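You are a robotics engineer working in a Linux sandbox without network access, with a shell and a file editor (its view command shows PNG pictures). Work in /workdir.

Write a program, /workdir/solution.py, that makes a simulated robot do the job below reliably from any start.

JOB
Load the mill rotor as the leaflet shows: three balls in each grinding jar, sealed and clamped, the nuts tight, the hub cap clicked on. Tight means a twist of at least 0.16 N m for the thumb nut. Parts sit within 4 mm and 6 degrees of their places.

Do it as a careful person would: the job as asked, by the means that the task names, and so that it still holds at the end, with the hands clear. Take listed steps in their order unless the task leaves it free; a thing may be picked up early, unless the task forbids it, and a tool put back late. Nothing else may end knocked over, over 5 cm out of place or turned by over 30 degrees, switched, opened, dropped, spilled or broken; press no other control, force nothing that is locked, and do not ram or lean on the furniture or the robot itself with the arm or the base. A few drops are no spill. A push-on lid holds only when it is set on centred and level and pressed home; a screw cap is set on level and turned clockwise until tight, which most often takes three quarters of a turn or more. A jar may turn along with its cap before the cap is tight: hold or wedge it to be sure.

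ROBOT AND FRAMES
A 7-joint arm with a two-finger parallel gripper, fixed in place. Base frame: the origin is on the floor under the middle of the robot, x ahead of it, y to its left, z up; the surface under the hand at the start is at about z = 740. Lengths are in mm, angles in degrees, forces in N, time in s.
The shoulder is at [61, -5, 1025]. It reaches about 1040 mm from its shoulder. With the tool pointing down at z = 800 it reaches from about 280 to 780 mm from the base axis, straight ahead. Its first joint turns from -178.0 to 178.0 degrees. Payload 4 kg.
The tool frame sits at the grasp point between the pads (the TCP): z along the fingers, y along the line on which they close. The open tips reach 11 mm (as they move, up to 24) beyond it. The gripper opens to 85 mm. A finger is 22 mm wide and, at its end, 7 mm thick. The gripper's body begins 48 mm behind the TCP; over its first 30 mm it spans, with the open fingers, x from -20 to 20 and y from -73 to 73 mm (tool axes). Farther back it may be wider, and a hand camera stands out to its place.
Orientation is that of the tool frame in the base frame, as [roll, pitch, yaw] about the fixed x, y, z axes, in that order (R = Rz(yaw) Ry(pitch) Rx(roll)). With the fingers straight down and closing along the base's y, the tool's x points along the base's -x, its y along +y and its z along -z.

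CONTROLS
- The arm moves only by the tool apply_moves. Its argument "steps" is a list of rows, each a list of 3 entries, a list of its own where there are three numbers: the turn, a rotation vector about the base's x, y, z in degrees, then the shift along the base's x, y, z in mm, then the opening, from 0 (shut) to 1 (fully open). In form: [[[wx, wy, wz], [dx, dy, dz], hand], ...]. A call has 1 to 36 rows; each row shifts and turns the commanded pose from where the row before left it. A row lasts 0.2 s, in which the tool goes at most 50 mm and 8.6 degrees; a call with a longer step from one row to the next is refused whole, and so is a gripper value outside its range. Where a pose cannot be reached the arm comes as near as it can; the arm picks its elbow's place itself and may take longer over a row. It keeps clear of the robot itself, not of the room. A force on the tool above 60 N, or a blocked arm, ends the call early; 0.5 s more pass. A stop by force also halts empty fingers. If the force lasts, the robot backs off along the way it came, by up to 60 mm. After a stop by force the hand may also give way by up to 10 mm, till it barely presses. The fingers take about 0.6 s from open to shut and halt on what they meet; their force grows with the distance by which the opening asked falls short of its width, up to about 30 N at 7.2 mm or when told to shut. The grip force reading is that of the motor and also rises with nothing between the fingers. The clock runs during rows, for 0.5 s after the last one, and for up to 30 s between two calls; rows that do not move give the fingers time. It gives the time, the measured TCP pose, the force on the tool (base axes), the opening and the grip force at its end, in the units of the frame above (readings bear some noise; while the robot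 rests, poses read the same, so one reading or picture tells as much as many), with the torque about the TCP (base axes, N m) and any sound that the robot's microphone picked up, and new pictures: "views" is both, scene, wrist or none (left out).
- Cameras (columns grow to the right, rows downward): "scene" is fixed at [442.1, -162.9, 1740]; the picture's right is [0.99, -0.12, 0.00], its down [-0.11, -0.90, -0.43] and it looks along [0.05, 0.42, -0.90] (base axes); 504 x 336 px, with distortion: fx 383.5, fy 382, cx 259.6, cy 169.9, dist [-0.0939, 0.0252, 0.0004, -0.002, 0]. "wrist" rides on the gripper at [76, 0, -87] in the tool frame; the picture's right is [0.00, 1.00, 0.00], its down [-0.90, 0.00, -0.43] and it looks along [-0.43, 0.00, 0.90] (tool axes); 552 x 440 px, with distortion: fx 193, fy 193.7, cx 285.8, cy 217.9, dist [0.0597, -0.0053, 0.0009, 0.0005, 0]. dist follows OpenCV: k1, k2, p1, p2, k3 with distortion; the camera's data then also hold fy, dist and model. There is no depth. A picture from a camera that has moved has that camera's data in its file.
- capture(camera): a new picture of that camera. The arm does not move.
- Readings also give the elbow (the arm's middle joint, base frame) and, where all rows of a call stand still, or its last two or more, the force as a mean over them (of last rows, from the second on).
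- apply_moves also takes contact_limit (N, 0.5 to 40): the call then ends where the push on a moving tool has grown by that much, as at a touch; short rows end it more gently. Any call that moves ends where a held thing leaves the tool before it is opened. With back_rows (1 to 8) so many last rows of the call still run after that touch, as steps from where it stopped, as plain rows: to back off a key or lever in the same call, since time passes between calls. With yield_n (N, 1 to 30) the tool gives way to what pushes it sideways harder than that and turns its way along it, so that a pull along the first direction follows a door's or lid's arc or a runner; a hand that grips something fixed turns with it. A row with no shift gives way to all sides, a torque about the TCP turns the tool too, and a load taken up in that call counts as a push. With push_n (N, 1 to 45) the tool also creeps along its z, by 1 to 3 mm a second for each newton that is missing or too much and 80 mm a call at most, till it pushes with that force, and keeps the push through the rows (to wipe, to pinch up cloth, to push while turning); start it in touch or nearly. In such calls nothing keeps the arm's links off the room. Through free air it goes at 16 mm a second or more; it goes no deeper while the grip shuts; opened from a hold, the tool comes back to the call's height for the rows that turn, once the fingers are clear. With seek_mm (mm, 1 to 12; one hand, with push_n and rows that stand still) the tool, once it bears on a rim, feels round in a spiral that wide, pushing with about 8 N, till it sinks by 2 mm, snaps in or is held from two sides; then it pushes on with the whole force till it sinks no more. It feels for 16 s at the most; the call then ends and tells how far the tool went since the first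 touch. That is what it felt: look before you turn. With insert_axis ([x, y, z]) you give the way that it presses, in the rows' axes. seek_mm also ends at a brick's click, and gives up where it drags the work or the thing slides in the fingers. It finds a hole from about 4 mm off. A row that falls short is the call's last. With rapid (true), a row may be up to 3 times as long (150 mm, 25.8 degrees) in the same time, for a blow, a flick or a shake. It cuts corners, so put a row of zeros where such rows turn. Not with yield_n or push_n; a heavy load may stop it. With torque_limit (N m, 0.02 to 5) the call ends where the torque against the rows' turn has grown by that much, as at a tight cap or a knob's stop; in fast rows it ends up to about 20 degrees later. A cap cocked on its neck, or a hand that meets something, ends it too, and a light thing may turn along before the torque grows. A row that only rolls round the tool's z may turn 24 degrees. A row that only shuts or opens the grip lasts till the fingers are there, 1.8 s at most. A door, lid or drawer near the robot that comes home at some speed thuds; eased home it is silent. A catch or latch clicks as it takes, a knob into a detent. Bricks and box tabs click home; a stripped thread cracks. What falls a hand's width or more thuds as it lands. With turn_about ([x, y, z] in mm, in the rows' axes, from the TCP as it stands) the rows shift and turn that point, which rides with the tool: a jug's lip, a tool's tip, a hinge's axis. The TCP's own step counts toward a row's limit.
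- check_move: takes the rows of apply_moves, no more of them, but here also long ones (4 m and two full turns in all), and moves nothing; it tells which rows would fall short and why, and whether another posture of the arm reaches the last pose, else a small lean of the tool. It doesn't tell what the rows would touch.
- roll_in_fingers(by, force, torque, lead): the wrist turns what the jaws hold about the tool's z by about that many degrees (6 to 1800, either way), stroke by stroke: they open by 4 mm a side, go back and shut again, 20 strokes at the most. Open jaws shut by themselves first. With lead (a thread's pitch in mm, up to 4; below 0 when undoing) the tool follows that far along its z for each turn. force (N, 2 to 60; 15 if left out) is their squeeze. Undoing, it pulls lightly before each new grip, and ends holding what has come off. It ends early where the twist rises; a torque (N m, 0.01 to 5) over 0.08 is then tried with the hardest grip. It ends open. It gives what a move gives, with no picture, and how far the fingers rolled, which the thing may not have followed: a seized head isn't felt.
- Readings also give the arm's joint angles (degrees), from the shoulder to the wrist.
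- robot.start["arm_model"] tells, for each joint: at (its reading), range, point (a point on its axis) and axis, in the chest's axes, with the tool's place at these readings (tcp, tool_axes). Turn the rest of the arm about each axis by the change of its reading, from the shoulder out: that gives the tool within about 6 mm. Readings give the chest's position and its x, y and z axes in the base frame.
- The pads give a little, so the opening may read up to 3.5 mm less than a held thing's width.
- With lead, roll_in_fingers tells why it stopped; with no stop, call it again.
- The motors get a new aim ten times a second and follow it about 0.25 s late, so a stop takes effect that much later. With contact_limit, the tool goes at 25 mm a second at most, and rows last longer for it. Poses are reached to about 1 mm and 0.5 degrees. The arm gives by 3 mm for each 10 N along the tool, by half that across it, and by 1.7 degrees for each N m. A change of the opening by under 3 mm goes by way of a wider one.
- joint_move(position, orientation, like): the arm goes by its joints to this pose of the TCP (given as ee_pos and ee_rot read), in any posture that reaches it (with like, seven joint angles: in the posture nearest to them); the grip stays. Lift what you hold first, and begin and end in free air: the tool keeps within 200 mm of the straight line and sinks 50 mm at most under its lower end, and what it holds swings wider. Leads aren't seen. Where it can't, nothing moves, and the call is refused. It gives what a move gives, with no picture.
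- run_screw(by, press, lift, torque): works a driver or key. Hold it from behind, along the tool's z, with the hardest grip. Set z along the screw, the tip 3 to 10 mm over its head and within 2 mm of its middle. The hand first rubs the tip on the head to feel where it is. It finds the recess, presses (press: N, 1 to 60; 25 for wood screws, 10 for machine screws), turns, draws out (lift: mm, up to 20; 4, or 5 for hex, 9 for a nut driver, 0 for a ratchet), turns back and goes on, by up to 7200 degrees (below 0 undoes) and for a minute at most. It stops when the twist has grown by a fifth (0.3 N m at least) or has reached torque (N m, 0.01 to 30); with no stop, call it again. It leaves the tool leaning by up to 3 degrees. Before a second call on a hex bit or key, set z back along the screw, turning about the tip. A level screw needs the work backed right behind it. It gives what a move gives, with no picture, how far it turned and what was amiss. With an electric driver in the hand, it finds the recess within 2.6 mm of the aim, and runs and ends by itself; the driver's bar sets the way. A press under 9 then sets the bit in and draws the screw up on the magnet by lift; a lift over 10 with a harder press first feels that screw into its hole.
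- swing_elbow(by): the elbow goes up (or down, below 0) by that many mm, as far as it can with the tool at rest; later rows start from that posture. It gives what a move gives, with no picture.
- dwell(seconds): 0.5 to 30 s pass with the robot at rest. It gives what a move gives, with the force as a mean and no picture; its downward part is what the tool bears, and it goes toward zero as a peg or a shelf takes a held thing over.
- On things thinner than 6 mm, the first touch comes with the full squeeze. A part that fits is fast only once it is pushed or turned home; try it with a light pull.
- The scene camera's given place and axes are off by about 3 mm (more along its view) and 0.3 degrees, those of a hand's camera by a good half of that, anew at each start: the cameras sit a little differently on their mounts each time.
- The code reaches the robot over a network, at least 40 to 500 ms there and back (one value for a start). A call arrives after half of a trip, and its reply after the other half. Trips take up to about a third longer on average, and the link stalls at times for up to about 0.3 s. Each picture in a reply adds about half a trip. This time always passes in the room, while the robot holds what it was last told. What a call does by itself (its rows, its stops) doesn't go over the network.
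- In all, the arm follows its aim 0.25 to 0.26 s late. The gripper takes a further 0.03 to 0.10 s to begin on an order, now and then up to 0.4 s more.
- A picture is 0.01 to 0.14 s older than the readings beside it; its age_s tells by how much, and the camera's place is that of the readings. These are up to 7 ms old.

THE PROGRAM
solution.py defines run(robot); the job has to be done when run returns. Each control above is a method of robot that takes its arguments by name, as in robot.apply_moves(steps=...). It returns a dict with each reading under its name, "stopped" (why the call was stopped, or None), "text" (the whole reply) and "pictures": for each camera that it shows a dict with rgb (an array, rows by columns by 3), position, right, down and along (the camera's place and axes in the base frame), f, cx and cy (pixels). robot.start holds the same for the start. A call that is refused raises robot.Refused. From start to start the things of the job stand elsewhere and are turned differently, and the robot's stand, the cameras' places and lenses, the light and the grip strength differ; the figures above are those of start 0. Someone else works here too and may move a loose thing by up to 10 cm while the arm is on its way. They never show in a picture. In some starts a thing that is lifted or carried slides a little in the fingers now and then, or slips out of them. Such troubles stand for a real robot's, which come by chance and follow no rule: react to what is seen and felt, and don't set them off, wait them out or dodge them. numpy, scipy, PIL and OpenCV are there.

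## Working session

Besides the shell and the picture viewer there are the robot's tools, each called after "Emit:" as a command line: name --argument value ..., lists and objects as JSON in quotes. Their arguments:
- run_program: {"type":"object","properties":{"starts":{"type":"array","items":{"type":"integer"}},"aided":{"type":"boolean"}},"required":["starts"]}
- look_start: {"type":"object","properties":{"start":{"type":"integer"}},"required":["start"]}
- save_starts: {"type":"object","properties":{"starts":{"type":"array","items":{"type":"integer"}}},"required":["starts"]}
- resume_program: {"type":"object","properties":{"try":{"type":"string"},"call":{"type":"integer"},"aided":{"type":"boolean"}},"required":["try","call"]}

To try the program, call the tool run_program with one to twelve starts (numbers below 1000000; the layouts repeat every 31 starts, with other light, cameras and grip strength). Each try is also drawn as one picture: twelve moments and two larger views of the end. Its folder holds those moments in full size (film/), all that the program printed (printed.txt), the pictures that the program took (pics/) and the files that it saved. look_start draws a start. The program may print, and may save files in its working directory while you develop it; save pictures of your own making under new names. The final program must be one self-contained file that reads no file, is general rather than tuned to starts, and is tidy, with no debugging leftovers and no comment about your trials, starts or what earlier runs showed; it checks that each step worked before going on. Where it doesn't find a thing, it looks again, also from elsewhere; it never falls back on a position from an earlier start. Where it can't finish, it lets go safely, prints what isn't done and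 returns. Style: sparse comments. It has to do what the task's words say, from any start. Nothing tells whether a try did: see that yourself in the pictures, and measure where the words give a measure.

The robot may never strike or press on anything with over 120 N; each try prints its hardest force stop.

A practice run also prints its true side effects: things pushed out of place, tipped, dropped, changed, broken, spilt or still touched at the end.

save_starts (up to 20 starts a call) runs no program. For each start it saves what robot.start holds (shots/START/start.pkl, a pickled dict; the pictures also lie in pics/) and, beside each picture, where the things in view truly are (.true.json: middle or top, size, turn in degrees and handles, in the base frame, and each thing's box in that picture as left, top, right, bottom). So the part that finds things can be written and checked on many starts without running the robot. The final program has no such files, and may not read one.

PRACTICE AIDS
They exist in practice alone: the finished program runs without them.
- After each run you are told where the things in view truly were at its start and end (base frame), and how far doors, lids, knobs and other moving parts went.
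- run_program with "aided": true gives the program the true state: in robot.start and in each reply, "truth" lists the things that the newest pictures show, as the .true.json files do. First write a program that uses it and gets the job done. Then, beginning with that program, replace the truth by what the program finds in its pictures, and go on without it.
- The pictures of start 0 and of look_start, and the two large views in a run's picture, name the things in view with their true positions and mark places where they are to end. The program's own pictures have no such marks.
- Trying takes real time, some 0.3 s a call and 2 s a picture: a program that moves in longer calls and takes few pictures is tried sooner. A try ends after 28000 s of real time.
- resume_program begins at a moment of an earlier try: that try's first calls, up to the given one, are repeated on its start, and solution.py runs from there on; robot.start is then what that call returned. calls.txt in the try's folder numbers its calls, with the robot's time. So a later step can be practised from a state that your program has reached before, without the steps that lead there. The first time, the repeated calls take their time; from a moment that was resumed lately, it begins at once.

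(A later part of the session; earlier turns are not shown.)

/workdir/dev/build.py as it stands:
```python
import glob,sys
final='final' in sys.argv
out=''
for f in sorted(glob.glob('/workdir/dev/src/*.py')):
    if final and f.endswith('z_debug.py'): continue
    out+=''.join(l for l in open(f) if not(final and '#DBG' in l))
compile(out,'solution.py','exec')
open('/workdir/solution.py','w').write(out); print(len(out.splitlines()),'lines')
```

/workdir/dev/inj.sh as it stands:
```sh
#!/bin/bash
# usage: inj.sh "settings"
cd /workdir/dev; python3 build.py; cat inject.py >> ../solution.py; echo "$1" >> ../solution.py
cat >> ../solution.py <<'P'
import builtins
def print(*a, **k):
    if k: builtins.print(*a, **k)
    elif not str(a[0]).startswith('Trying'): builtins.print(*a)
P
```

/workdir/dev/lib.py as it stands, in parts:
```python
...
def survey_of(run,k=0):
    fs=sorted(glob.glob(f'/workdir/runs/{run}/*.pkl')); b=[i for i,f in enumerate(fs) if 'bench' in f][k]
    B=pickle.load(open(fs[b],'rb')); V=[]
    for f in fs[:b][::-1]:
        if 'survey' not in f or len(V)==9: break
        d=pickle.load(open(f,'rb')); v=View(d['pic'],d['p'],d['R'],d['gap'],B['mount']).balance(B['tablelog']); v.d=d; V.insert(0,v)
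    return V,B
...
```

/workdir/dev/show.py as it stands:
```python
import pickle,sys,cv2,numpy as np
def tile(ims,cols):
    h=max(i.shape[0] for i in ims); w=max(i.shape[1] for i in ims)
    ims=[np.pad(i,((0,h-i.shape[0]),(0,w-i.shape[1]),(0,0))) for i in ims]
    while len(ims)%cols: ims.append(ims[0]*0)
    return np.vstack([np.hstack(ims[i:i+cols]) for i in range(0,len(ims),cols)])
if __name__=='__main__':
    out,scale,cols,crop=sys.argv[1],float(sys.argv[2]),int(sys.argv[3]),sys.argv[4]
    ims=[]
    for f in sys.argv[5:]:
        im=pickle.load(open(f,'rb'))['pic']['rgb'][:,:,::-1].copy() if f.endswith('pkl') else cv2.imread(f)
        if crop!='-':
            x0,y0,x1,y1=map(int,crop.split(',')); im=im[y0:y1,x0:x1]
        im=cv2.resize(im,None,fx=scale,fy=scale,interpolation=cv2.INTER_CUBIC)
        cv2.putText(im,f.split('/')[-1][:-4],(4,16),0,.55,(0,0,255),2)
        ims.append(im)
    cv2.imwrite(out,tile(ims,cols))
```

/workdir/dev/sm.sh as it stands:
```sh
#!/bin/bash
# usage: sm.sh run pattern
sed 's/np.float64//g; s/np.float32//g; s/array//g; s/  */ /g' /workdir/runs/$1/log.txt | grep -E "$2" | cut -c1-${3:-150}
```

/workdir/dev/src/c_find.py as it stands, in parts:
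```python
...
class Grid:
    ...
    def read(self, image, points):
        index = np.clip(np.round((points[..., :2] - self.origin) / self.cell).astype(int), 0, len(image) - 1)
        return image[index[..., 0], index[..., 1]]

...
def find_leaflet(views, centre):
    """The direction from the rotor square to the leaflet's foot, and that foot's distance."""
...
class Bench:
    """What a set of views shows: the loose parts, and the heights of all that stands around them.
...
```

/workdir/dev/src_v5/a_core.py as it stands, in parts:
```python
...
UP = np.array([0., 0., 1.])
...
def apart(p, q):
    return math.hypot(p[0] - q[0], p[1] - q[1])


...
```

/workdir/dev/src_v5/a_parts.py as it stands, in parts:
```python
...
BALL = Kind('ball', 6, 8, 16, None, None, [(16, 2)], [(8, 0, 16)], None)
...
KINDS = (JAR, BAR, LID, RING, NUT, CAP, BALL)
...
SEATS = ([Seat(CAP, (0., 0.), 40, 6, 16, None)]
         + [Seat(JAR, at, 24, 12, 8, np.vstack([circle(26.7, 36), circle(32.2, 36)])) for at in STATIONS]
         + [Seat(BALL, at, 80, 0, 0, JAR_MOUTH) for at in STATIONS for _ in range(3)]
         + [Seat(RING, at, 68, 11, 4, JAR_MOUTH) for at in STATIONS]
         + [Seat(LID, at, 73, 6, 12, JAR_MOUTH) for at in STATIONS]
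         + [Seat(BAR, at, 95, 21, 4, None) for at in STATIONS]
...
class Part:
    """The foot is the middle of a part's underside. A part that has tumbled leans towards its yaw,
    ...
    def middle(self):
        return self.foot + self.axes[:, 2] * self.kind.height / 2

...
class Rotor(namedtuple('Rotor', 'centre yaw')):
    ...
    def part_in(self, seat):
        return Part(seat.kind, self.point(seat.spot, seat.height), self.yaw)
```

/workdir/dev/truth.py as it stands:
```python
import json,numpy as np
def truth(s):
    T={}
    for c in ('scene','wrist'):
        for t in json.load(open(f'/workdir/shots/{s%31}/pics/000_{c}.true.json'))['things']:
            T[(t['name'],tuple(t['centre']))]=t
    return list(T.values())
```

Emit:
run_program --starts '[61,3]'

```text
start 61: the program ran to its end; ended at 1060 s after 469 calls; force stops 0; side effects: none; picture: runs/033_start61/film.png
truly, at the start (base frame, mm): mill rotor middle [622.0, 230.0, 798.0], turned 47.0 degrees; grinding jar middle [545.0, 395.0, 767.0], turned -165.0 degrees; grinding ball middle [481.0, 154.0, 756.0], turned 153.0 degrees; grinding ball middle [450.0, 245.0, 748.0], turned 49.0 degrees; grinding ball middle [584.0, -73.0, 748.0], turned -28.0 degrees; seal ring middle [305.0, 306.0, 758.0], turned 41.0 degrees; grinding jar lid middle [471.0, 304.0, 751.0], turned -51.0 degrees; clamp bar middle [696.0, 87.0, 746.0], turned -44.0 degrees; grinding jar middle [436.0, 450.0, 767.0], turned -146.0 degrees; grinding ball middle [415.0, 83.0, 748.0], turned 10.0 degrees; grinding ball middle [247.0, 265.0, 748.0], turned -13.0 degrees; grinding ball middle [445.0, 57.0, 748.0], turned -135.0 degrees; seal ring middle [359.0, 245.0, 758.0], turned 41.0 degrees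; grinding jar lid middle [377.0, 363.0, 751.0], turned -16.0 degrees; clamp bar middle [745.0, 63.0, 746.0], turned 144.0 degrees; hub cap middle [598.0, 53.0, 749.0], turned 39.0 degrees
truly, at the end (base frame, mm): mill rotor middle [622.0, 230.0, 798.0], turned 47.0 degrees; grinding jar middle [662.0, 273.0, 791.0], turned -165.0 degrees; seal ring middle [662.0, 273.0, 810.0], turned 39.0 degrees; grinding jar lid middle [661.0, 272.0, 824.0], turned -53.0 degrees; clamp bar middle [582.0, 187.0, 841.0], turned -132.0 degrees; grinding jar middle [583.0, 187.0, 791.0], turned -170.0 degrees; seal ring middle [582.0, 187.0, 810.0], turned 7.0 degrees; grinding jar lid middle [584.0, 188.0, 824.0], turned -15.0 degrees; clamp bar middle [663.0, 272.0, 841.0], turned -132.0 degrees; hub cap middle [622.0, 230.0, 789.0], turned 40.0 degrees; thumb nut middle [615.0, 158.0, 856.0], turned 125.0 degrees; thumb nut middle [693.0, 243.0, 856.0], turned 130.0 degrees; thumb nut middle [551.0, 216.0, 856.0], turned -150.0 degrees; thumb nut middle [630.0, 302.0, 856.0], turned -33.0 degrees; leaflet middle [752.0, 411.0, 873.0], turned -46.0 degrees; large crucible middle [830.0, 48.0, 760.0], turned 45.0 degrees
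Trying again: the clamp bar has shifted in the fingers
Trying again: the thumb nut has shifted in the fingers
Trying again: the thumb nut is not where it was seen
The rotor is loaded.

start 3: the program ran to its end; ended at 1053 s after 456 calls; force stops 0; side effects: none; picture: runs/033_start3/film.png
truly, at the start (base frame, mm): mill rotor middle [522.0, 312.0, 798.0], turned -45.0 degrees; grinding jar middle [475.0, 498.0, 767.0], turned -65.0 degrees; grinding ball middle [562.0, 146.0, 748.0], turned -160.0 degrees; grinding ball middle [528.0, -48.0, 748.0], turned -143.0 degrees; grinding ball middle [501.0, 153.0, 748.0], turned 49.0 degrees; seal ring middle [249.0, 361.0, 758.0], turned 43.0 degrees; grinding jar lid middle [390.0, 416.0, 751.0], turned 65.0 degrees; clamp bar middle [675.0, 227.0, 746.0], turned -14.0 degrees; grinding jar middle [423.0, 587.0, 767.0], turned 51.0 degrees; grinding ball middle [256.0, 260.0, 748.0], turned 96.0 degrees; grinding ball middle [184.0, 333.0, 748.0], turned 1.0 degrees; grinding ball middle [212.0, 300.0, 748.0], turned 15.0 degrees; seal ring middle [305.0, 301.0, 758.0], turned 43.0 degrees; grinding jar lid middle [319.0, 461.0, 751.0], turned -121.0 degrees; clamp bar middle [722.0, 156.0, 746.0], turned -46.0 degrees; hub cap middle [602.0, 111.0, 749.0], turned 6.0 degrees
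truly, at the end (base frame, mm): mill rotor middle [522.0, 312.0, 798.0], turned -45.0 degrees; grinding jar middle [562.0, 272.0, 791.0], turned -61.0 degrees; seal ring middle [482.0, 355.0, 810.0], turned 49.0 degrees; grinding jar lid middle [481.0, 354.0, 824.0], turned 64.0 degrees; clamp bar middle [563.0, 272.0, 841.0], turned -45.0 degrees; grinding jar middle [481.0, 355.0, 791.0], turned 13.0 degrees; seal ring middle [561.0, 271.0, 810.0], turned 43.0 degrees; grinding jar lid middle [562.0, 272.0, 824.0], turned -123.0 degrees; clamp bar middle [480.0, 354.0, 841.0], turned -45.0 degrees; hub cap middle [522.0, 312.0, 789.0], turned 3.0 degrees; thumb nut middle [511.0, 384.0, 856.0], turned -12.0 degrees; thumb nut middle [532.0, 241.0, 856.0], turned 140.0 degrees; thumb nut middle [593.0, 302.0, 856.0], turned -98.0 degrees; thumb nut middle [450.0, 323.0, 856.0], turned 113.0 degrees; leaflet middle [694.0, 485.0, 873.0], turned -45.0 degrees; ball rest middle [402.0, 192.0, 744.0], turned -45.0 degrees
Trying again: stopped in row 9: the held thing left the tool; the commanded pose is now the measured one
The rotor is loaded.
```

```bash
cd /workdir/dev; ./inj.sh "DROPS={'hub cap':1,'jar':1,'lid':2,'clamp bar':2,'thumb nut':3,'seal ring':1}; CHANCE=.8; SEED=1; SKIP=('ball',); MOST_SETBACKS=8"; tail -5 ../solution.py
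```

```text
1890 lines
DROPS={'hub cap':1,'jar':1,'lid':2,'clamp bar':2,'thumb nut':3,'seal ring':1}; CHANCE=.8; SEED=1; SKIP=('ball',); MOST_SETBACKS=8
import builtins
def print(*a, **k):
    if k: builtins.print(*a, **k)
    elif not str(a[0]).startswith('Trying'): builtins.print(*a)
```

Emit:
run_program --starts '[7,12]' --aided true

```text
start 7: the program ran to its end; ended at 1586 s after 432 calls; force stops 0; side effects: none; picture: runs/034_start7/film.png
truly, at the start (base frame, mm): mill rotor middle [653.0, 249.0, 798.0], turned -45.0 degrees; grinding jar middle [548.0, 396.0, 767.0], turned 39.0 degrees; grinding ball middle [365.0, 245.0, 748.0], turned 52.0 degrees; grinding ball middle [731.0, -18.0, 748.0], turned -120.0 degrees; grinding ball middle [710.0, 38.0, 748.0], turned 78.0 degrees; seal ring middle [384.0, 318.0, 758.0], turned 49.0 degrees; grinding jar lid middle [512.0, 313.0, 751.0], turned 47.0 degrees; clamp bar middle [810.0, 156.0, 746.0], turned -9.0 degrees; grinding jar middle [569.0, 477.0, 767.0], turned 44.0 degrees; grinding ball middle [326.0, 272.0, 748.0], turned 52.0 degrees; grinding ball middle [441.0, 150.0, 748.0], turned 101.0 degrees; seal ring middle [446.0, 264.0, 758.0], turned 49.0 degrees; grinding jar lid middle [435.0, 415.0, 751.0], turned -125.0 degrees; clamp bar middle [869.0, 97.0, 746.0], turned -52.0 degrees; hub cap middle [414.0, 189.0, 749.0], turned 51.0 degrees; thumb nut middle [690.0, -47.0, 748.0], turned 8.0 degrees
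truly, at the end (base frame, mm): mill rotor middle [653.0, 249.0, 798.0], turned -45.0 degrees; grinding jar middle [612.0, 290.0, 791.0], turned -15.0 degrees; grinding ball middle [365.0, 245.0, 748.0], turned 52.0 degrees; grinding ball middle [731.0, -18.0, 748.0], turned -120.0 degrees; grinding ball middle [719.0, -40.0, 748.0], turned -129.0 degrees; seal ring middle [694.0, 208.0, 810.0], turned 47.0 degrees; grinding jar lid middle [696.0, 208.0, 824.0], turned 61.0 degrees; clamp bar middle [810.0, 156.0, 746.0], turned -9.0 degrees; grinding jar middle [695.0, 208.0, 791.0], turned 9.0 degrees; grinding ball middle [326.0, 272.0, 748.0], turned 52.0 degrees; grinding ball middle [441.0, 150.0, 748.0], turned 101.0 degrees; seal ring middle [611.0, 290.0, 810.0], turned 37.0 degrees; grinding jar lid middle [557.0, 174.0, 762.0], turned -64.0 degrees; clamp bar middle [869.0, 97.0, 746.0], turned -52.0 degrees; hub cap middle [653.0, 249.0, 789.0], turned 52.0 degrees; thumb nut middle [690.0, -48.0, 748.0], turned 9.0 degrees
left ['lid', 'clamp bar', 'clamp bar', 'thumb nut', 'thumb nut', 'thumb nut', 'thumb nut'] {'hub cap': 0, 'jar': 1, 'lid': 0, 'clamp bar': 2, 'thumb nut': 3, 'seal ring': 0}

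start 12: the program ran to its end; ended at 3237 s after 1077 calls; force stops 7, the hardest at 98 N; side effects: bm jar0 was dropped, not set down; bm nut0 was dropped, not set down; bm bar0 was dropped, not set down; bm nut1 was dropped, not set down; bm lid1 was dropped, not set down; bm nut3 was dropped, not set down; picture: runs/034_start12/film.png
truly, at the start (base frame, mm): mill rotor middle [699.0, 206.0, 798.0], turned -45.0 degrees; grinding jar middle [631.0, 385.0, 767.0], turned -148.0 degrees; grinding ball middle [585.0, 458.0, 748.0], turned -96.0 degrees; grinding ball middle [652.0, -18.0, 748.0], turned -120.0 degrees; seal ring middle [419.0, 270.0, 758.0], turned 29.0 degrees; grinding jar lid middle [578.0, 294.0, 751.0], turned 37.0 degrees; clamp bar middle [793.0, 104.0, 746.0], turned 137.0 degrees; grinding jar middle [552.0, 412.0, 767.0], turned -139.0 degrees; grinding ball middle [430.0, 366.0, 748.0], turned 160.0 degrees; grinding ball middle [663.0, 43.0, 748.0], turned -74.0 degrees; grinding ball middle [534.0, 159.0, 756.0], turned -160.0 degrees; seal ring middle [459.0, 199.0, 758.0], turned 29.0 degrees; grinding jar lid middle [499.0, 329.0, 751.0], turned -159.0 degrees; clamp bar middle [974.0, 85.0, 746.0], turned -139.0 degrees; hub cap middle [827.0, -2.0, 749.0], turned -143.0 degrees; thumb nut middle [686.0, -79.0, 748.0], turned 139.0 degrees
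truly, at the end (base frame, mm): mill rotor middle [699.0, 206.0, 798.0], turned -45.0 degrees; grinding jar middle [658.0, 247.0, 791.0], turned 88.0 degrees; grinding ball middle [585.0, 458.0, 748.0], turned -96.0 degrees; grinding ball middle [802.0, -77.0, 748.0], turned -143.0 degrees; grinding ball middle [869.0, 0.0, 748.0], turned -136.0 degrees; seal ring middle [741.0, 166.0, 810.0], turned 31.0 degrees; grinding jar lid middle [740.0, 165.0, 824.0], turned -20.0 degrees; clamp bar middle [740.0, 167.0, 841.0], turned -45.0 degrees; grinding jar middle [741.0, 166.0, 791.0], turned -150.0 degrees; grinding ball middle [430.0, 366.0, 748.0], turned 160.0 degrees; grinding ball middle [845.0, 183.0, 748.0], turned -23.0 degrees; grinding ball middle [534.0, 159.0, 756.0], turned -160.0 degrees; seal ring middle [658.0, 246.0, 810.0], turned 84.0 degrees; grinding jar lid middle [659.0, 246.0, 824.0], turned 8.0 degrees; clamp bar middle [658.0, 248.0, 841.0], turned 135.0 degrees; hub cap middle [699.0, 206.0, 789.0], turned -118.0 degrees
left ['thumb nut', 'thumb nut'] {'hub cap': 1, 'jar': 0, 'lid': 0, 'clamp bar': 0, 'thumb nut': 0, 'seal ring': 0}
```

```bash
cd /workdir/dev; ./sm.sh 034_start12 "DROP|TROUBLE|RIGHT|PLAN|TEXT|REFUS" 170 | tail -70; grep -n -i "force" ../runs/034_start12/calls.log | grep -v contact_limit | cut -c1-260 | head -20
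```

```text
PLAN hub cap (0.0, 0.0) 2.4 False (24, 3, 14, 16, 0, 0) 5 3
TROUBLE the hub cap is not where it was seen 
PLAN hub cap (0.0, 0.0) 3.3 False (24, 3, 14, 24, 0, 0) 19 18
PLAN jar (-58.0, 0.0) 0.6 False (52, 18, 14, 0, 0, 0) 19 9
DROP jar h 174 from rotor 152 call 50
TROUBLE dropped 
PLAN jar (-58.0, 0.0) 0.6 False (52, 18, 14, 0, 0, 0) 20 9
RIGHT jar [738.62 346.57 766.47] 89 50 26.2 [51.8 18.36 14. 10. -8. 0. ] 50 -> [626.33 -28.06 780.97] 89 10 88.79198642185293
RIGHT jar [626.99 -16.43 766.14] 89 88 4.8 [51.8 10.09 14. 55. 12. 0. ] -92 -> [626.56 -16.51 768.73] -91 -35 0.501413130177923
PLAN jar (58.0, 0.0) 1.2 False (52, 18, 14, 0, 0, 0) 99 82
TROUBLE the jar has shifted in the fingers 
PLAN jar (58.0, 0.0) 1.2 False (52, 18, 14, 0, 0, 0) 99 82
PLAN seal ring (-58.0, 0.0) 0.1 False (54, -1.7, 14, 0, 0, 0) 81 74
DROP seal ring h 155 from rotor 85 call 144
TROUBLE dropped 
PLAN seal ring (-58.0, 0.0) 0.0 False (54, -1.7, 14, 0, 0, 0) 17 19
PLAN seal ring (58.0, 0.0) 3.8 False (54, 1.5, 14, 0, 0, 0) -41 13
PLAN lid (-58.0, 0.0) 0.0 False (27.5, 15.2, 14, 0, 0, 0) 12 14
DROP lid h 176 from rotor 49 call 195
TROUBLE dropped 
PLAN lid (-58.0, 0.0) 0.0 False (27.5, 15.2, 14, 0, 0, 0) 20 19
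DROP lid h 178 from rotor 50 call 219
TROUBLE dropped 
RIGHT lid [538.6 285. 751. ] 180 139 31.2 [ 51.6 3. 14. -30. -4. 0. ] 180 -> [626.31 -26.8 768.48] 89 60 90.0
TROUBLE the fallen lid is not where it was seen 
RIGHT lid [630.12 37.34 751. ] 180 -179 26.9 [ 51.6 3. 14. -35. -4. 0. ] -60 -> [495. 370.37 769.69] -51 55 90.0
TROUBLE the fallen lid is not where it was seen 
RIGHT lid [541.18 324.36 751. ] 180 -177 26.0 [ 51.6 3. 14. -35. -4. 0. ] 110 -> [626.28 -26.67 769.69] 89 55 90.0
RIGHT lid [616.7 -9.41 765.88] 92 88 7.8 [51.6 10.03 14. 50. 0. 0. ] -92 -> [626.49 -16.5 766.33] -91 -35 -7.145483541469389
PLAN lid (-58.0, 0.0) 0.1 False (27.5, 15.2, 14, 0, 0, 0) 99 89
RIGHT lid [492.78 255.96 751. ] 180 -147 30.4 [ 51.6 3. 14. -30. -4. 0. ] 30 -> [626.28 -26.84 768.48] 89 60 90.0
TROUBLE the fallen lid is not where it was seen 
RIGHT lid [639.48 40.24 751. ] 180 117 26.5 [ 51.6 3. 14. -30. -4. 0. ] -60 -> [528.9 293.69 768.48] -60 60 90.0
TROUBLE the fallen lid is not where it was seen 
RIGHT lid [560.55 236.57 751. ] 180 176 26.8 [ 51.6 3. 14. -35. -4. 0. ] 140 -> [626.27 -30.55 769.69] 88 55 90.0
TROUBLE the fallen lid is not where it was seen 
RIGHT lid [634.43 33.81 751. ] 180 97 28.0 [51.6 3. 14. 55. 8. 0. ] -60 -> [626.34 -24.15 770.84] -91 -35 -90.0
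TROUBLE the fallen lid is not where it was seen 
RIGHT lid [631.54 38.54 751. ] 180 178 31.0 [51.6 3. 14. 55. 8. 0. ] -30 -> [626.86 1.12 770.84] 89 -35 -90.0
RIGHT lid [620.83 -13.98 765.89] 93 -91 10.0 [ 51.6 14.07 14. -20. 0. 0. ] -91 -> [621.47 -2.25 762.68] -61 60 12.558330035937644
PLAN lid (58.0, 0.0) 0.2 False (27.5, 15.2, 14, 0, 0, 0) 99 87
PLAN clamp bar (-58.0, 0.0) 5.6 False (22, 2, 14, 16, -15, 0) 47 45
DROP clamp bar h 174 from rotor 107 call 552
TROUBLE dropped 
PLAN clamp bar (-58.0, 0.0) 17.5 True (22, 2, 27, 48, -30, 20) -29 -60
PLAN clamp bar (-58.0, 0.0) 1.1 False (22, 2, 14, 0, 0, 0) -60 -135
DROP clamp bar h 166 from rotor 177 call 587
TROUBLE dropped 
PLAN clamp bar (-58.0, 0.0) 2.8 False (22, 2, 14, 8, 0, 0) 25 45
TROUBLE the fallen clamp bar is not where it was seen 
PLAN clamp bar (58.0, 0.0) 1.2 False (22, 2, 14, 0, 0, 0) 120 45
PLAN thumb nut (-58.0, 43.0) 3.7 False (28.5, 3, 14, 0, 0, 0) 45 156
DROP thumb nut h 170 from rotor 114 call 661
TROUBLE dropped 
PLAN thumb nut (-58.0, 43.0) 4.1 False (28.5, 3, 14, 0, 0, 0) 18 156
DROP thumb nut h 171 from rotor 131 call 685
TROUBLE dropped 
PLAN thumb nut (-58.0, 43.0) 5.2 False (28.5, 3, 14, 0, 0, 0) -23 156
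DROP thumb nut h 170 from rotor 240 call 710
TROUBLE dropped 
PLAN thumb nut (-58.0, 43.0) 7.6 False (28.5, 3, 14, 16, 0, 0) -79 120
PLAN thumb nut (-58.0, -43.0) 9.2 False (28.5, 3, 14, 16, 0, 0) 56 75
TROUBLE stopped in row 14: the force on the tool passed its limit at 98 N (the readings are from after the stop); the commanded pose is now the measured one 
TROUBLE stopped in row 21: the force on the tool passed its limit at 63 N (the readings are from after the stop); the commanded pose is now the measured one 
TROUBLE stopped in row 21: the force on the tool passed its limit at 66 N (the readings are from after the stop); the commanded pose is now the measured one 
TROUBLE stopped in row 21: the arm was blocked (hand on something outside); the commanded pose is now the measured one 
TROUBLE stopped in row 21: the force on the tool passed its limit at 63 N (the readings are from after the stop); the commanded pose is now the measured one 
TROUBLE stopped in row 21: the force on the tool passed its limit at 61 N (the readings are from after the stop); the commanded pose is now the measured one 
TROUBLE stopped in row 21: the force on the tool passed its limit at 64 N (the readings are from after the stop); the commanded pose is now the measured one 
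TROUBLE stopped in row 21: the force on the tool passed its limit at 62 N (the readings are from after the stop); the commanded pose is now the measured one 
891:891 2693.7 15  [749.4 123.8 870.2] [176.6, 0.1, -90.5] F [-1.7, -3.6, 4.6] [0.02, 0.4, 0.13] g 86.4 4.4 j [10, 75, 4, 6, -5, 102, -100]  stopped in row 14: the force on the tool passed its limit at 98 N (the readings are from a
909:909 2762.2 21  [766.2 131.6 851.9] [-176.4, -1.2, 11.0] F [0.4, -2.0, 5.0] [0.12, 0.04, 0.05] g 85.0 0.0 j [8, 72, -7, 18, 3, 89, 1]  stopped in row 21: the force on the tool passed its limit at 63 N (the readings are from a
932:932 2839.5 21  [765.3 128.9 851.2] [-175.1, -0.5, 11.4] F [-0.6, -0.9, 5.3] [0.0, 0.04, 0.0] g 85.2 0.1 j [6, 74, -21, 15, 16, 92, 0]  stopped in row 21: the force on the tool passed its limit at 66 N (the readings are from a
978:978 2993.5 21  [768.2 127.8 847.1] [-175.6, -0.7, 11.3] F [2.3, -5.5, 1.7] [0.02, 0.02, 0.05] g 84.7 0.1 j [6, 74, -20, 15, 15, 91, 0]  stopped in row 21: the force on the tool passed its limit at 63 N (the readings are from a
1001:1001 3070.5 21  [767.3 130.2 851.4] [-176.0, -1.0, 11.0] F [-0.2, -3.8, 5.2] [0.2, 0.06, 0.03] g 84.8 0.1 j [7, 72, -9, 17, 4, 90, 1]  stopped in row 21: the force on the tool passed its limit at 61 N (the readings are from a
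1024:1024 3150.3 21  [766.1 128.3 851.4] [-175.7, -0.7, 11.5] F [-2.1, -2.6, 5.5] [0.1, 0.04, 0.07] g 85.2 0.1 j [6, 73, -22, 16, 17, 91, 0]  stopped in row 21: the force on the tool passed its limit at 64 N (the readings are from a
1047:1047 3229.8 21  [764.8 130.3 851.3] [-175.7, -0.5, 11.4] F [0.8, -1.5, 4.0] [0.05, 0.03, 0.01] g 84.7 0.1 j [6, 73, -21, 16, 16, 91, 0]  stopped in row 21: the force on the tool passed its limit at 62 N (the readings are from a
```

View /workdir/runs/034_start12/film.png

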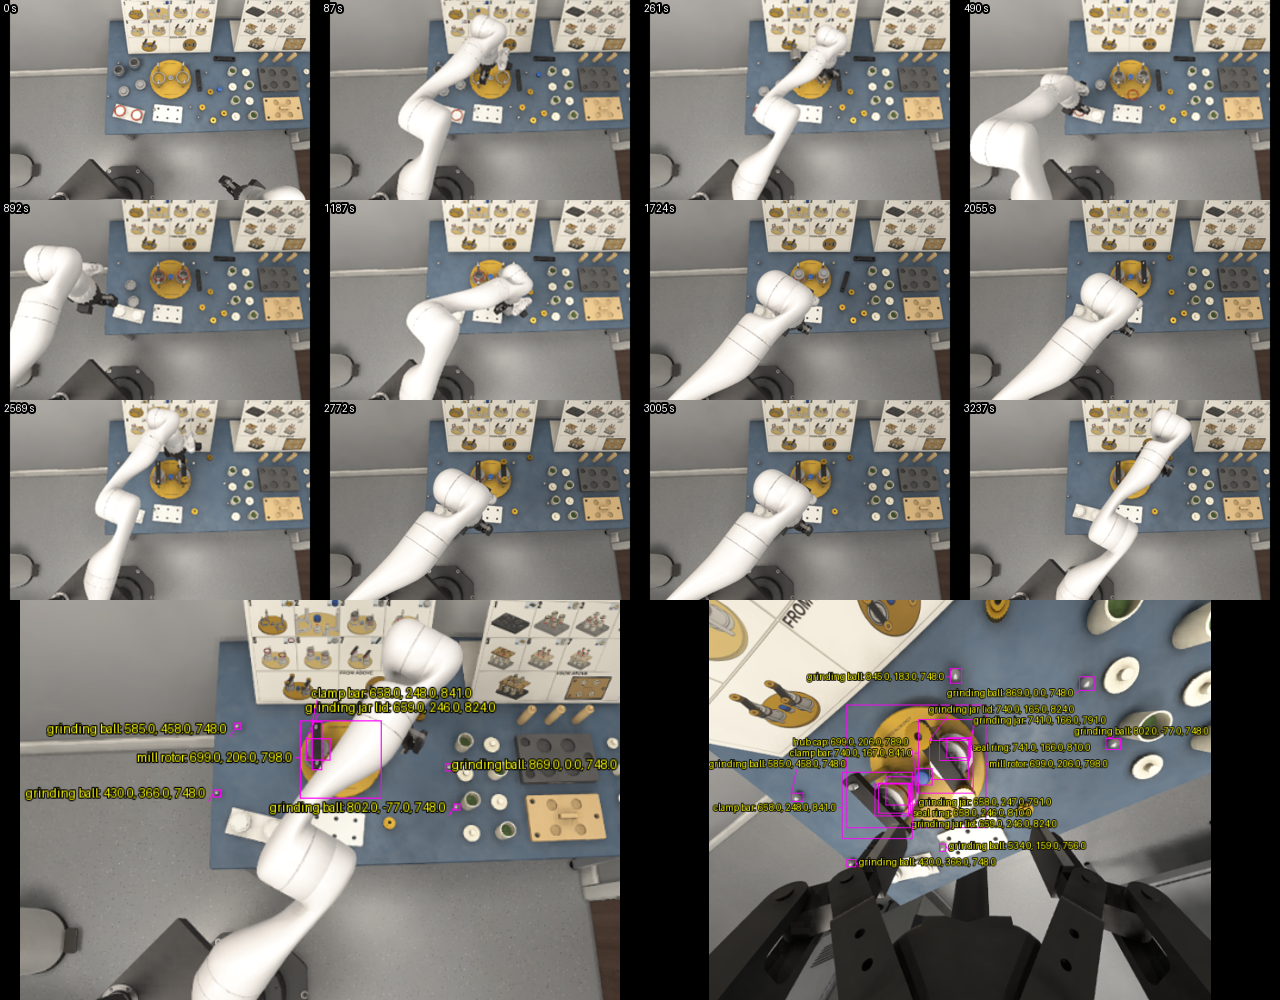

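```bash
cd /workdir/dev; sed -n '884,893p;906,910p' ../runs/034_start12/calls.log | cut -c1-190; grep -n "TROUBLE stopped" ../runs/034_start12/log.txt | head -2; n=$(grep -n "TROUBLE stopped" ../runs/034_start12/log.txt | head -1 | cut -d: -f1); sed -n "$((n-8)),$((n+14))p" ../runs/034_start12/log.txt | cut -c1-200; grep -A3 "leaflet" ../runs/034_start12/log.txt | tail -32 | grep "thumb nut" | cut -c1-200
```

```text
884 2680.8 4  [765.1 195.5 878.7] [179.8, -16.2, 5.0] F [0.5, 0.4, 0.0] [0.02, 0.0, 0.02] g 28.0 41.3 j [14, 56, -7, 51, 11, 58, -17]  
885 2682.4 4  [765.1 195.8 878.6] [179.6, -16.1, -1.0] F [-2.0, -1.4, 0.9] [-0.02, 0.05, 0.17] g 27.8 41.1 j [16, 56, -5, 50, 11, 60, -24]  
886 2683.9 4  [765.3 196.3 878.6] [179.5, -16.0, -6.7] F [-2.3, -2.3, -0.3] [0.0, 0.02, 0.22] g 27.8 41.0 j [18, 57, -3, 48, 11, 61, -30]  
887 2685.5 4  [765.6 196.9 878.8] [179.4, -15.8, -12.5] F [-2.4, -0.6, 0.6] [0.02, 0.07, 0.23] g 27.8 41.1 j [19, 58, 0, 46, 10, 64, -35]  
888 2687.1 4  [765.7 197.4 878.7] [179.4, -16.0, -18.7] F [-2.9, -1.4, -0.2] [0.01, 0.06, 0.27] g 27.8 41.0 j [20, 59, 2, 44, 10, 66, -42]  
889 2688.3 1  [766.1 197.6 878.8] [179.4, -16.0, -19.2] F [0.5, 0.6, 0.2] [-0.01, 0.05, -0.03] g 42.7 0.1 j [20, 59, 2, 43, 10, 66, -42]  
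890 2689.9 4  [766.1 197.9 917.2] [179.5, -16.2, -19.2] F [-0.6, -1.0, 0.5] [-0.01, -0.02, -0.01] g 42.7 0.0 j [20, 57, 2, 40, 10, 71, -41]  
891 2693.7 15  [749.4 123.8 870.2] [176.6, 0.1, -90.5] F [-1.7, -3.6, 4.6] [0.02, 0.4, 0.13] g 86.4 4.4 j [10, 75, 4, 6, -5, 102, -100]  stopped in row 14: the force on the tool passed its l
892 2695.4 4  [756.  126.  873.4] [178.3, 0.3, -90.4] F [-1.3, -2.0, 3.9] [-0.02, 0.18, 0.09] g 85.5 0.4 j [10, 74, 4, 9, -5, 99, -100]  
893 2696.4 1  [756.1 126.  873.4] [178.3, 0.3, -90.4] F [-1.4, -2.1, 2.5] [-0.03, 0.21, 0.13] g 85.5 0.1 j [10, 74, 4, 9, -5, 99, -100]  
906 2737.1 8  [845.8  43.6 942.1] [-179.8, -23.6, 3.4] F [-0.3, -0.2, 0.7] [-0.01, -0.02, 0.0] g 85.5 0.0 j [4, 56, 4, 40, -5, 60, 2]  
907 2739.7 8  [659.  189.5 938. ] [-179.8, -24.2, 17.3] F [0.9, -1.0, 0.5] [0.05, -0.01, 0.02] g 85.5 0.0 j [18, 33, 1, 87, -1, 36, 1]  
908 2756.8 17  [768.2 105.9 802.1] [-179.8, 0.0, 109.3] F [0.3, -0.8, 0.1] [-0.02, 0.0, -0.03] g 85.5 0.1 j [6, 75, -15, 21, 15, 85, 98]  
909 2762.2 21  [766.2 131.6 851.9] [-176.4, -1.2, 11.0] F [0.4, -2.0, 5.0] [0.12, 0.04, 0.05] g 85.0 0.0 j [8, 72, -7, 18, 3, 89, 1]  stopped in row 21: the force on the tool passed its limi
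910 2763.9 4  [765.6 131.1 852.7] [-176.6, -1.2, 10.8] F [-0.2, -1.6, 4.0] [0.15, 0.1, 0.05] g 85.2 0.1 j [8, 71, -7, 19, 3, 88, 1]  
586:TROUBLE stopped in row 14: the force on the tool passed its limit at 98 N (the readings are from after the stop); the commanded pose is now the measured one 
597:TROUBLE stopped in row 21: the force on the tool passed its limit at 63 N (the readings are from after the stop); the commanded pose is now the measured one 
stroke 2165 True [-0.47  0.13  0.78] [-0.3  1.   1. ] [0.   0.01 0.  ]
twist 0.02 2171
twist 0.18 2177
twist 0.23 2183
twist 0.24 2189
twist 0.28 2195
[332 done t=2690 call 890]
verify thumb nut [-0.42 -0.35  0.29] -0.0 0.92
TROUBLE stopped in row 14: the force on the tool passed its limit at 98 N (the readings are from after the stop); the commanded pose is now the measured one 
calibrate [698.46 206.49 134.78  74.2    1.09 -87.99 -20.05 -20.13  88.3 ] 0.51
calibrate [698.42 206.45 134.81  74.27   1.06 -88.07 -20.06 -20.12  88.29] 0.48
tray (136, 80) 0.77 128 [564.42 100.45]
tray (146, 64) 0.81 120 [438.42 234.45]
anyhow thumb nut [919.99 144.85 740.  ] 0.75/179/-59 0.45/90/165 0.43/164/-9 0.42/32/167 0.42/90/168 0.40/30/174
anyhow thumb nut [659.86  15.55 740.  ] 0.71/179/-105 0.69/179/-92 0.68/179/-107 0.41/27/78 0.41/95/85 0.40/26/77
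leaflet (np.float64(43.92207861941574), np.float64(156.0)) 
  thumb nut 0.75[925. 143. 756.]180 0.71[659.  14. 756.]180
[342 bench t=2740 call 907]
[343 close t=2757 call 908]
TROUBLE stopped in row 21: the force on the tool passed its limit at 63 N (the readings are from after the stop); the commanded pose is now the measured one 
calibrate [698.59 206.34 134.8   74.4    1.24 -88.16 -20.06 -20.13  88.3 ] 0.5
calibrate [698.53 206.33 134.84  74.42   1.21 -88.02 -20.07 -20.12  88.29] 0.48
tray (136, 80) 0.77 128 [564.53 100.33]
  thumb nut 0.71[925. 143. 756.]180 0.71[659.  14. 756.]180
  thumb nut 0.74[925. 143. 756.]180 0.69[659.  14. 756.]180
  thumb nut 0.74[925. 143. 756.]180 0.74[660.  14. 756.]180
  thumb nut 0.77[925. 143. 756.]180 0.69[659.  14. 756.]180
  thumb nut 0.74[925. 144. 756.]180 0.73[659.  14. 756.]180
  thumb nut 0.73[925. 143. 756.]180 0.70[659.  14. 756.]180
```

```bash
cd /workdir/dev; ./sm.sh 034_start7 "DROP|TROUBLE|RIGHT|TEXT|REFUS|^ lid" 150 | tail -32; cat t46.py; python3 t46.py | tail -40
```

```text
DROP hub cap h 162 from rotor 170 call 19
TROUBLE dropped 
 lid 0.70[435. 415. 740.] 0.66[513. 313. 740.] 
TROUBLE stopped in row 9: the held thing left the tool; the commanded pose is now the measured one 
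 lid 0.65[513. 313. 740.] 0.56[427. 413. 740.] 
RIGHT jar [472.92 450.06 766.12] 90 140 12.2 [51.8 22.08 14. 0. -8. 0. ] 140 -> [716.63 62.92 778.3 ] 82 60 29.538910264997725
TROUBLE the fallen jar is not where it was seen 
 lid 0.70[426. 413. 740.] 0.66[512. 313. 740.] 
DROP seal ring h 157 from rotor 171 call 143
TROUBLE dropped 
 lid 0.64[513. 313. 740.] 0.64[427. 413. 740.] 
DROP lid h 162 from rotor 64 call 192
TROUBLE dropped 
 lid 0.69[513. 313. 740.] 0.35[382. 319. 770.]180 0.30[449. 263. 762.]180 
DROP lid h 165 from rotor 65 call 215
TROUBLE dropped 
 lid 0.78[633. 193. 762.] 0.32[449. 263. 762.]180 0.31[561. 176. 766.]154 
TROUBLE the fallen lid is not where it was seen 
 lid 0.35[382. 320. 770.]180 0.34[406. 423. 765.]75 
TROUBLE the fallen lid is not where it was seen 
 lid 0.55[1016. -298. 758.]44 0.36[ 976. -247. 740.] 
TROUBLE the fallen lid is not where it was seen 
 lid 0.44[667. 654. 763.]62 0.34[362. 290. 782.]84 
TROUBLE the fallen lid is not where it was seen 
 lid 0.37[ 981. -264. 768.]101 0.36[1010. -288. 759.]48 
TROUBLE the fallen lid is not where it was seen 
 lid 0.39[556. 176. 762.]180 0.38[444. 267. 770.]180 
TROUBLE there is no way to take the lid 
 lid 0.49[1011. -247. 764.]69 0.20[382. 320. 770.]180 
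TROUBLE the fallen lid is not where it was seen 
 lid 0.23[ 925. -257. 766.]81 0.22[381. 319. 770.]180 
TROUBLE the fallen lid is not where it was seen 
import glob,re,pickle,numpy as np,sys
for f in sorted(glob.glob('/workdir/runs/0[123]*/calls.log')):
    run=f.split('/')[-2]; L=open(f).read().split('\n')
    hits=[i for i,l in enumerate(L) if 'left the tool' in l]
    if not hits: continue
    try: B=pickle.load(open(sorted(glob.glob(f'/workdir/runs/{run}/*bench.pkl'))[0],'rb'))
    except Exception: continue
    c=B['rotor'][0]
    log=open(f.replace('calls.log','log.txt')).read().split('\n'); kinds=[]; last=''
    for l in log:
        if l.startswith('PLAN') or l.startswith('RIGHT'): last=l[:16]
        if 'TROUBLE' in l and 'left the tool' in l: kinds.append(last)
    for i,k in zip(hits,kinds):
        p=lambda l: np.array(re.findall(r'\[(.*?)\]',l)[0].split(),float)
        a=p(L[i]); b=p(L[i-1])
        print(run,k.ljust(16),'h',round(a[2]-740),'from rotor',round(np.hypot(*(a-c)[:2])),'moved',round(np.hypot(*(a-b)[:2])),'rows',L[i].split()[2],re.findall(r'row \d+',L[i])[0])
017_start10 PLAN lid (58.0,  h 59 from rotor 275 moved 0 rows 4 row 3
017_start11 PLAN lid (58.0,  h 171 from rotor 143 moved 127 rows 13 row 9
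017_start11 PLAN thumb nut ( h 173 from rotor 227 moved 67 rows 15 row 7
020_start10 PLAN jar (58.0,  h 177 from rotor 228 moved 50 rows 14 row 8
020_start25 PLAN thumb nut ( h 183 from rotor 261 moved 21 rows 23 row 7
020_start26 PLAN thumb nut ( h 172 from rotor 206 moved 31 rows 16 row 8
026_start10 PLAN seal ring ( h 115 from rotor 58 moved 3 rows 4 row 4
026_start10 PLAN seal ring ( h 157 from rotor 55 moved 262 rows 15 row 13
026_start20 PLAN thumb nut ( h 41 from rotor 197 moved 0 rows 4 row 2
026_start25 PLAN thumb nut ( h 43 from rotor 219 moved 0 rows 4 row 2
026_start25 PLAN thumb nut ( h 179 from rotor 151 moved 12 rows 33 row 8
027_start10 PLAN thumb nut ( h 173 from rotor 96 moved 130 rows 10 row 10
027_start20 PLAN clamp bar ( h 171 from rotor 93 moved 70 rows 9 row 8
027_start20 PLAN clamp bar ( h 170 from rotor 83 moved 148 rows 14 row 9
027_start26 PLAN ball (58.0, h 168 from rotor 220 moved 16 rows 13 row 6
028_start26 PLAN clamp bar ( h 173 from rotor 165 moved 54 rows 13 row 7
028_start30 PLAN jar (-58.0, h 174 from rotor 139 moved 51 rows 13 row 7
028_start30 PLAN thumb nut ( h 84 from rotor 262 moved 3 rows 33 row 3
028_start30 PLAN thumb nut ( h 41 from rotor 243 moved 1 rows 4 row 3
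028_start38 PLAN lid (58.0,  h 165 from rotor 85 moved 74 rows 7 row 7
028_start39 PLAN lid (58.0,  h 172 from rotor 89 moved 90 rows 10 row 9
028_start39 PLAN thumb nut ( h 176 from rotor 36 moved 219 rows 14 row 11
029_start44 PLAN thumb nut ( h 42 from rotor 271 moved 1 rows 13 row 1
029_start44 PLAN thumb nut ( h 44 from rotor 249 moved 0 rows 17 row 2
029_start44 PLAN thumb nut ( h 181 from rotor 322 moved 32 rows 26 row 7
029_start49 PLAN clamp bar ( h 169 from rotor 81 moved 71 rows 9 row 8
029_start50 PLAN lid (-58.0, h 53 from rotor 277 moved 0 rows 4 row 3
029_start50 PLAN lid (-58.0, h 179 from rotor 50 moved 269 rows 15 row 12
029_start51 PLAN thumb nut ( h 41 from rotor 318 moved 0 rows 4 row 3
030_start44 PLAN thumb nut ( h 170 from rotor 34 moved 244 rows 13 row 12
030_start54 PLAN thumb nut ( h 178 from rotor 132 moved 124 rows 16 row 9
030_start61 PLAN clamp bar ( h 172 from rotor 152 moved 12 rows 18 row 7
032_start0 PLAN jar (-58.0, h 176 from rotor 211 moved 56 rows 15 row 7
033_start3 PLAN thumb nut ( h 174 from rotor 241 moved 56 rows 25 row 9
034_start7 PLAN jar (58.0,  h 176 from rotor 65 moved 129 rows 12 row 9
```

```bash
cd /workdir/dev; cat t30.py lib.py; grep -n "bench" ../runs/034_start7/log.txt | cut -c1-40 | tr '\n' ' '; python3 t30.py 034_start7 6 557 174 762 70
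```

```text
from lib import *
# crops round a point in all survey views: run k x y z [half]
run,k=sys.argv[1],int(sys.argv[2]); p=np.array(list(map(float,sys.argv[3:6]))); h=float(sys.argv[6]) if len(sys.argv)>6 else 55
V,B=survey_of(run,k); ims=[]
for v in V:
    if not v.sees(p[None])[0]: continue
    uv=v.project(p[None])[0]; r=int(h*193/np.linalg.norm(v.eye-p)*1.2)
    im=cv2.getRectSubPix(np.ascontiguousarray(v.picture['rgb'][:,:,::-1]),(2*r,2*r),tuple(map(float,uv)))
    ims.append(cv2.resize(im,(260,260),interpolation=cv2.INTER_CUBIC))
cv2.imwrite(sys.argv[7] if len(sys.argv)>7 else '/workdir/v/a.png',tile(ims,6))
import glob,pickle,sys,os,numpy as np
np.set_printoptions(precision=2,suppress=True,linewidth=200)
sys.path.insert(0,'/workdir/dev')
from show import tile
from truth import truth
for _f in sorted(glob.glob('/workdir/dev/src/*.py')): exec(compile(open(_f).read(),_f,'exec'))
def mount0(d):
    c=d['pic']; R=d['R']; A=np.array([c['right'],c['down'],c['along']]).T
    return np.r_[(np.array(c['position'])-d['p'])@R, Rotation.from_matrix(R.T@A).as_rotvec(degrees=True)]
def load(f,mount=None):
    d=pickle.load(open(f,'rb')); v=View(d['pic'],d['p'],d['R'],d['gap'],mount0(d) if mount is None else mount); v.d=d; return v
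def overlay(v,P,k=3,pad=10,mask=False):
    uv,_,ok=v.normals(P)
    x0,y0,x1,y1=np.clip(np.r_[uv[ok].min(0)-pad,uv[ok].max(0)+pad].astype(int),0,[552,440,552,440])
    im=v.picture['rgb'][:,:,::-1].copy()
    if mask: im[v.free<.5,1]|=64
    im=cv2.resize(im[y0:y1,x0:x1],None,fx=k,fy=k,interpolation=cv2.INTER_CUBIC)
    for u in uv[ok]: cv2.circle(im,tuple(np.round(((u-[x0,y0]+.5)*k-.5)*16).astype(int)),10,(255,0,255),-1,cv2.LINE_AA,4)
    return im
def ld(f):
    d=pickle.load(open(f,'rb'))
    v=View(d['pic'],d['p'],d['R'],d['gap'],d['mount']).balance(d['tablelog']); v.d=d; return v
def survey_of(run,k=0):
    fs=sorted(glob.glob(f'/workdir/runs/{run}/*.pkl')); b=[i for i,f in enumerate(fs) if 'bench' in f][k]
    B=pickle.load(open(fs[b],'rb')); V=[]
    for f in fs[:b][::-1]:
        if 'survey' not in f or len(V)==9: break
        d=pickle.load(open(f,'rb')); v=View(d['pic'],d['p'],d['R'],d['gap'],B['mount']).balance(B['tablelog']); v.d=d; V.insert(0,v)
    return V,B
log=lambda *a: print('   ',*a)
class _A: pass
def job_of(run,k=0,ndone=None):
    """A Job with the bench of the k-th survey."""
    V,B=survey_of(run,k); j=Job.__new__(Job); j.arm=_A(); j.arm.aim=Pose(UP,20,0); j.rotor=Rotor(*B['rotor'])
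    j.bench=Bench(V,j.rotor,find_leaflet(V[:3],j.rotor.centre),{k.name:k.count for k in KINDS},[])
    j.bench.parts=[p for p in j.bench.parts if p.score>.35]
    j.done,j.todo=SEATS[:ndone],SEATS[ndone:]; j.bosses=[]; j.bumps=[]; j.shunned=[]; j.trim=0; j.V=V
    return j
12:[10 bench t=43 call 13] 32:[21 bench t=115 call 36] 79:[41 bench t=274 call 87] 103:[62 bench t=416 call 124] 135:[79 bench t=545 call 160] 188:[96 bench t=677 call 209] 221:[107 bench t=764 call 232] 274:[126 bench t=897 call 266] 302:[144 bench t=1005 call 290] 325:[162 bench t=1108 call 314] 353:[180 bench t=1214 call 338] 380:[198 bench t=1318 call 362] 406:[216 bench t=1424 call 386] 433:[234 bench t=1533 call 410] 
```

View /workdir/v/a.png

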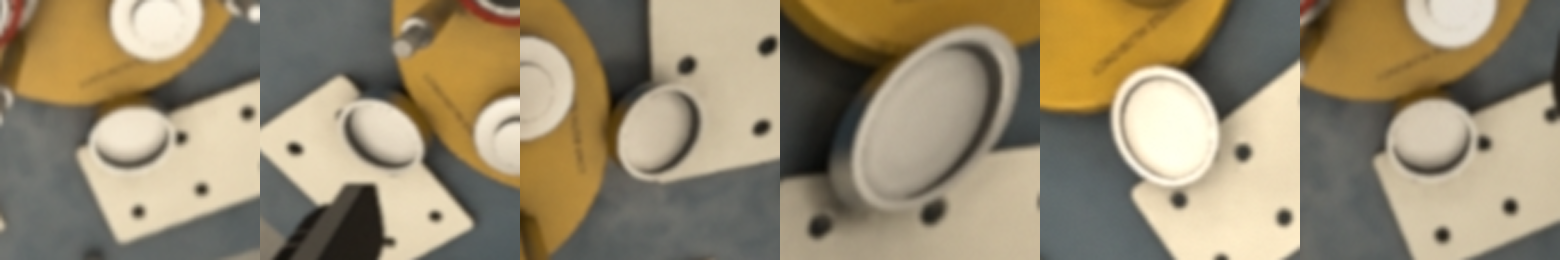

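```bash
cd /workdir/dev; cat > t49.py <<'EOF'
# benchmark: first survey after each drop or slip; is the fallen part found?
from lib import *
import multiprocessing as mp
log=lambda *a: None
NAMES={'jar':'grinding jar','lid':'grinding jar lid','ball':'grinding ball'}
def cases():
    for f in sorted(glob.glob('/workdir/runs/0[2-9]*/log.txt')):
        run=f.split('/')[-2]; L=open(f).read().split('\n'); k=-1; done=Counter(); last=None; pend=None
        for i,l in enumerate(L):
            if m:=re.match(r'(PLAN|RIGHT) ([a-z ]+?) [\[(]',l): last=m[2]
            if m:=re.match(r'verify (.*?) \[',l):
                if not any('sits badly' in x for x in L[i:i+4]): done[m[1]]+=1
            if l.startswith('DROP') or ('TROUBLE' in l and ('left the tool' in l or 'slipped' in l)): pend=last
            if re.match(r'\[\d+ bench',l):
                k+=1
                if pend and k: yield run,k,pend,dict(done)
                pend=None
def truths(V,name):
    T=[]
    for v in V:
        for t in v.d.get('truth') or []:
            if t['name']==NAMES.get(name,name) and all(math.dist(t['centre'],u)>3 for u in T): T.append(np.array(t['centre']))
    return T
def first_of(run):
    V,B=survey_of(run,0); r=Rotor(*B['rotor'])
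    return Bench(V,r,find_leaflet(V[:3],r.centre),{k.name:k.count for k in KINDS},[])
def one(group):
    first=first_of(group[0][0]); out=[]
    for run,k,name,done in group:
        V,B=survey_of(run,k); r=Rotor(*B['rotor']); kind=next(x for x in KINDS if x.name==name)
        fitted=[]; c=Counter()
        for s in SEATS:
            c[s.kind.name]+=1
            if c[s.kind.name]<=done.get(s.kind.name,0): fitted.append(r.part_in(s))
        wanted={x.name:(x.count-done.get(x.name,0))*(x is not BALL or kind is BALL) for x in KINDS}; t=time.time()
        b=Bench(V,r,find_leaflet(V[:3],r.centre),wanted,[],{name},fitted,first)
        T=[p for p in truths(V,name) if all(apart(p,f.foot)>4 or p[2]>f.top+2 or p[2]<f.foot[2]-12 for f in fitted if f.kind is kind)]
        found=[p for p in b.parts if p.kind is kind]; s=''
        for p in T:
            if any(o.kind is kind and math.dist(o.middle,p)<3.5 for o in first.as_found) and any(math.dist(q.middle,p)<4 for q in found): continue
            q=min(b.dbg[name] or [Part(kind,0*UP)],key=lambda q:math.dist(q.middle,p)); d=math.dist(q.middle,p)
            s+=f" | {'ok' if d<6 and q in found else 'MISS'} {p.round().astype(int)} r{apart(p,r.centre):.0f} d{d:.0f} s{q.score:.2f} l{q.lean:.0f}"
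        ph=[q for q in b.dbg[name] if all(math.dist(q.middle,p)>8 for p in T)]
        s+=''.join(f" | {'PH' if q in found else 'ph'} {q.middle.round().astype(int)} {q.score:.2f}" for q in ph[:2] if q.score>.2)
        out.append(f'{run[:3]}_{run[9:]}:{k} {name} {time.time()-t:.0f}s'+s)
    return out
if __name__=='__main__':
    C=[c for c in cases() if any(v.d.get('truth') for v in survey_of(c[0],c[1])[0][:1])]
    if len(sys.argv)>1: C=[c for c in C if re.search(sys.argv[1],f'{c[0][:3]}_{c[0][9:]}:{c[1]} {c[2]}')]
    if 'list' in sys.argv: print(len(C),Counter((c[0],c[2]) for c in C)); sys.exit()
    G={}
    for c in C: G.setdefault(c[0],[]).append(c)
    cv2.setNumThreads(1)
    with mp.Pool(2) as P:
        for out in P.imap(one,G.values()): print('\n'.join(out),flush=True)
EOF
python3 t49.py . list
```

```text
35 Counter({('032_start5', 'clamp bar'): 6, ('032_start0', 'clamp bar'): 3, ('034_start12', 'thumb nut'): 3, ('026_start10', 'seal ring'): 2, ('026_start25', 'thumb nut'): 2, ('027_start20', 'clamp bar'): 2, ('034_start12', 'clamp bar'): 2, ('034_start7', 'lid'): 2, ('020_start10', 'jar'): 1, ('020_start25', 'thumb nut'): 1, ('020_start26', 'thumb nut'): 1, ('026_start20', 'thumb nut'): 1, ('027_start10', 'thumb nut'): 1, ('027_start26', 'ball'): 1, ('032_start0', 'jar'): 1, ('034_start12', 'jar'): 1, ('034_start12', 'seal ring'): 1, ('034_start12', 'lid'): 1, ('034_start7', 'hub cap'): 1, ('034_start7', 'jar'): 1, ('034_start7', 'seal ring'): 1})
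```

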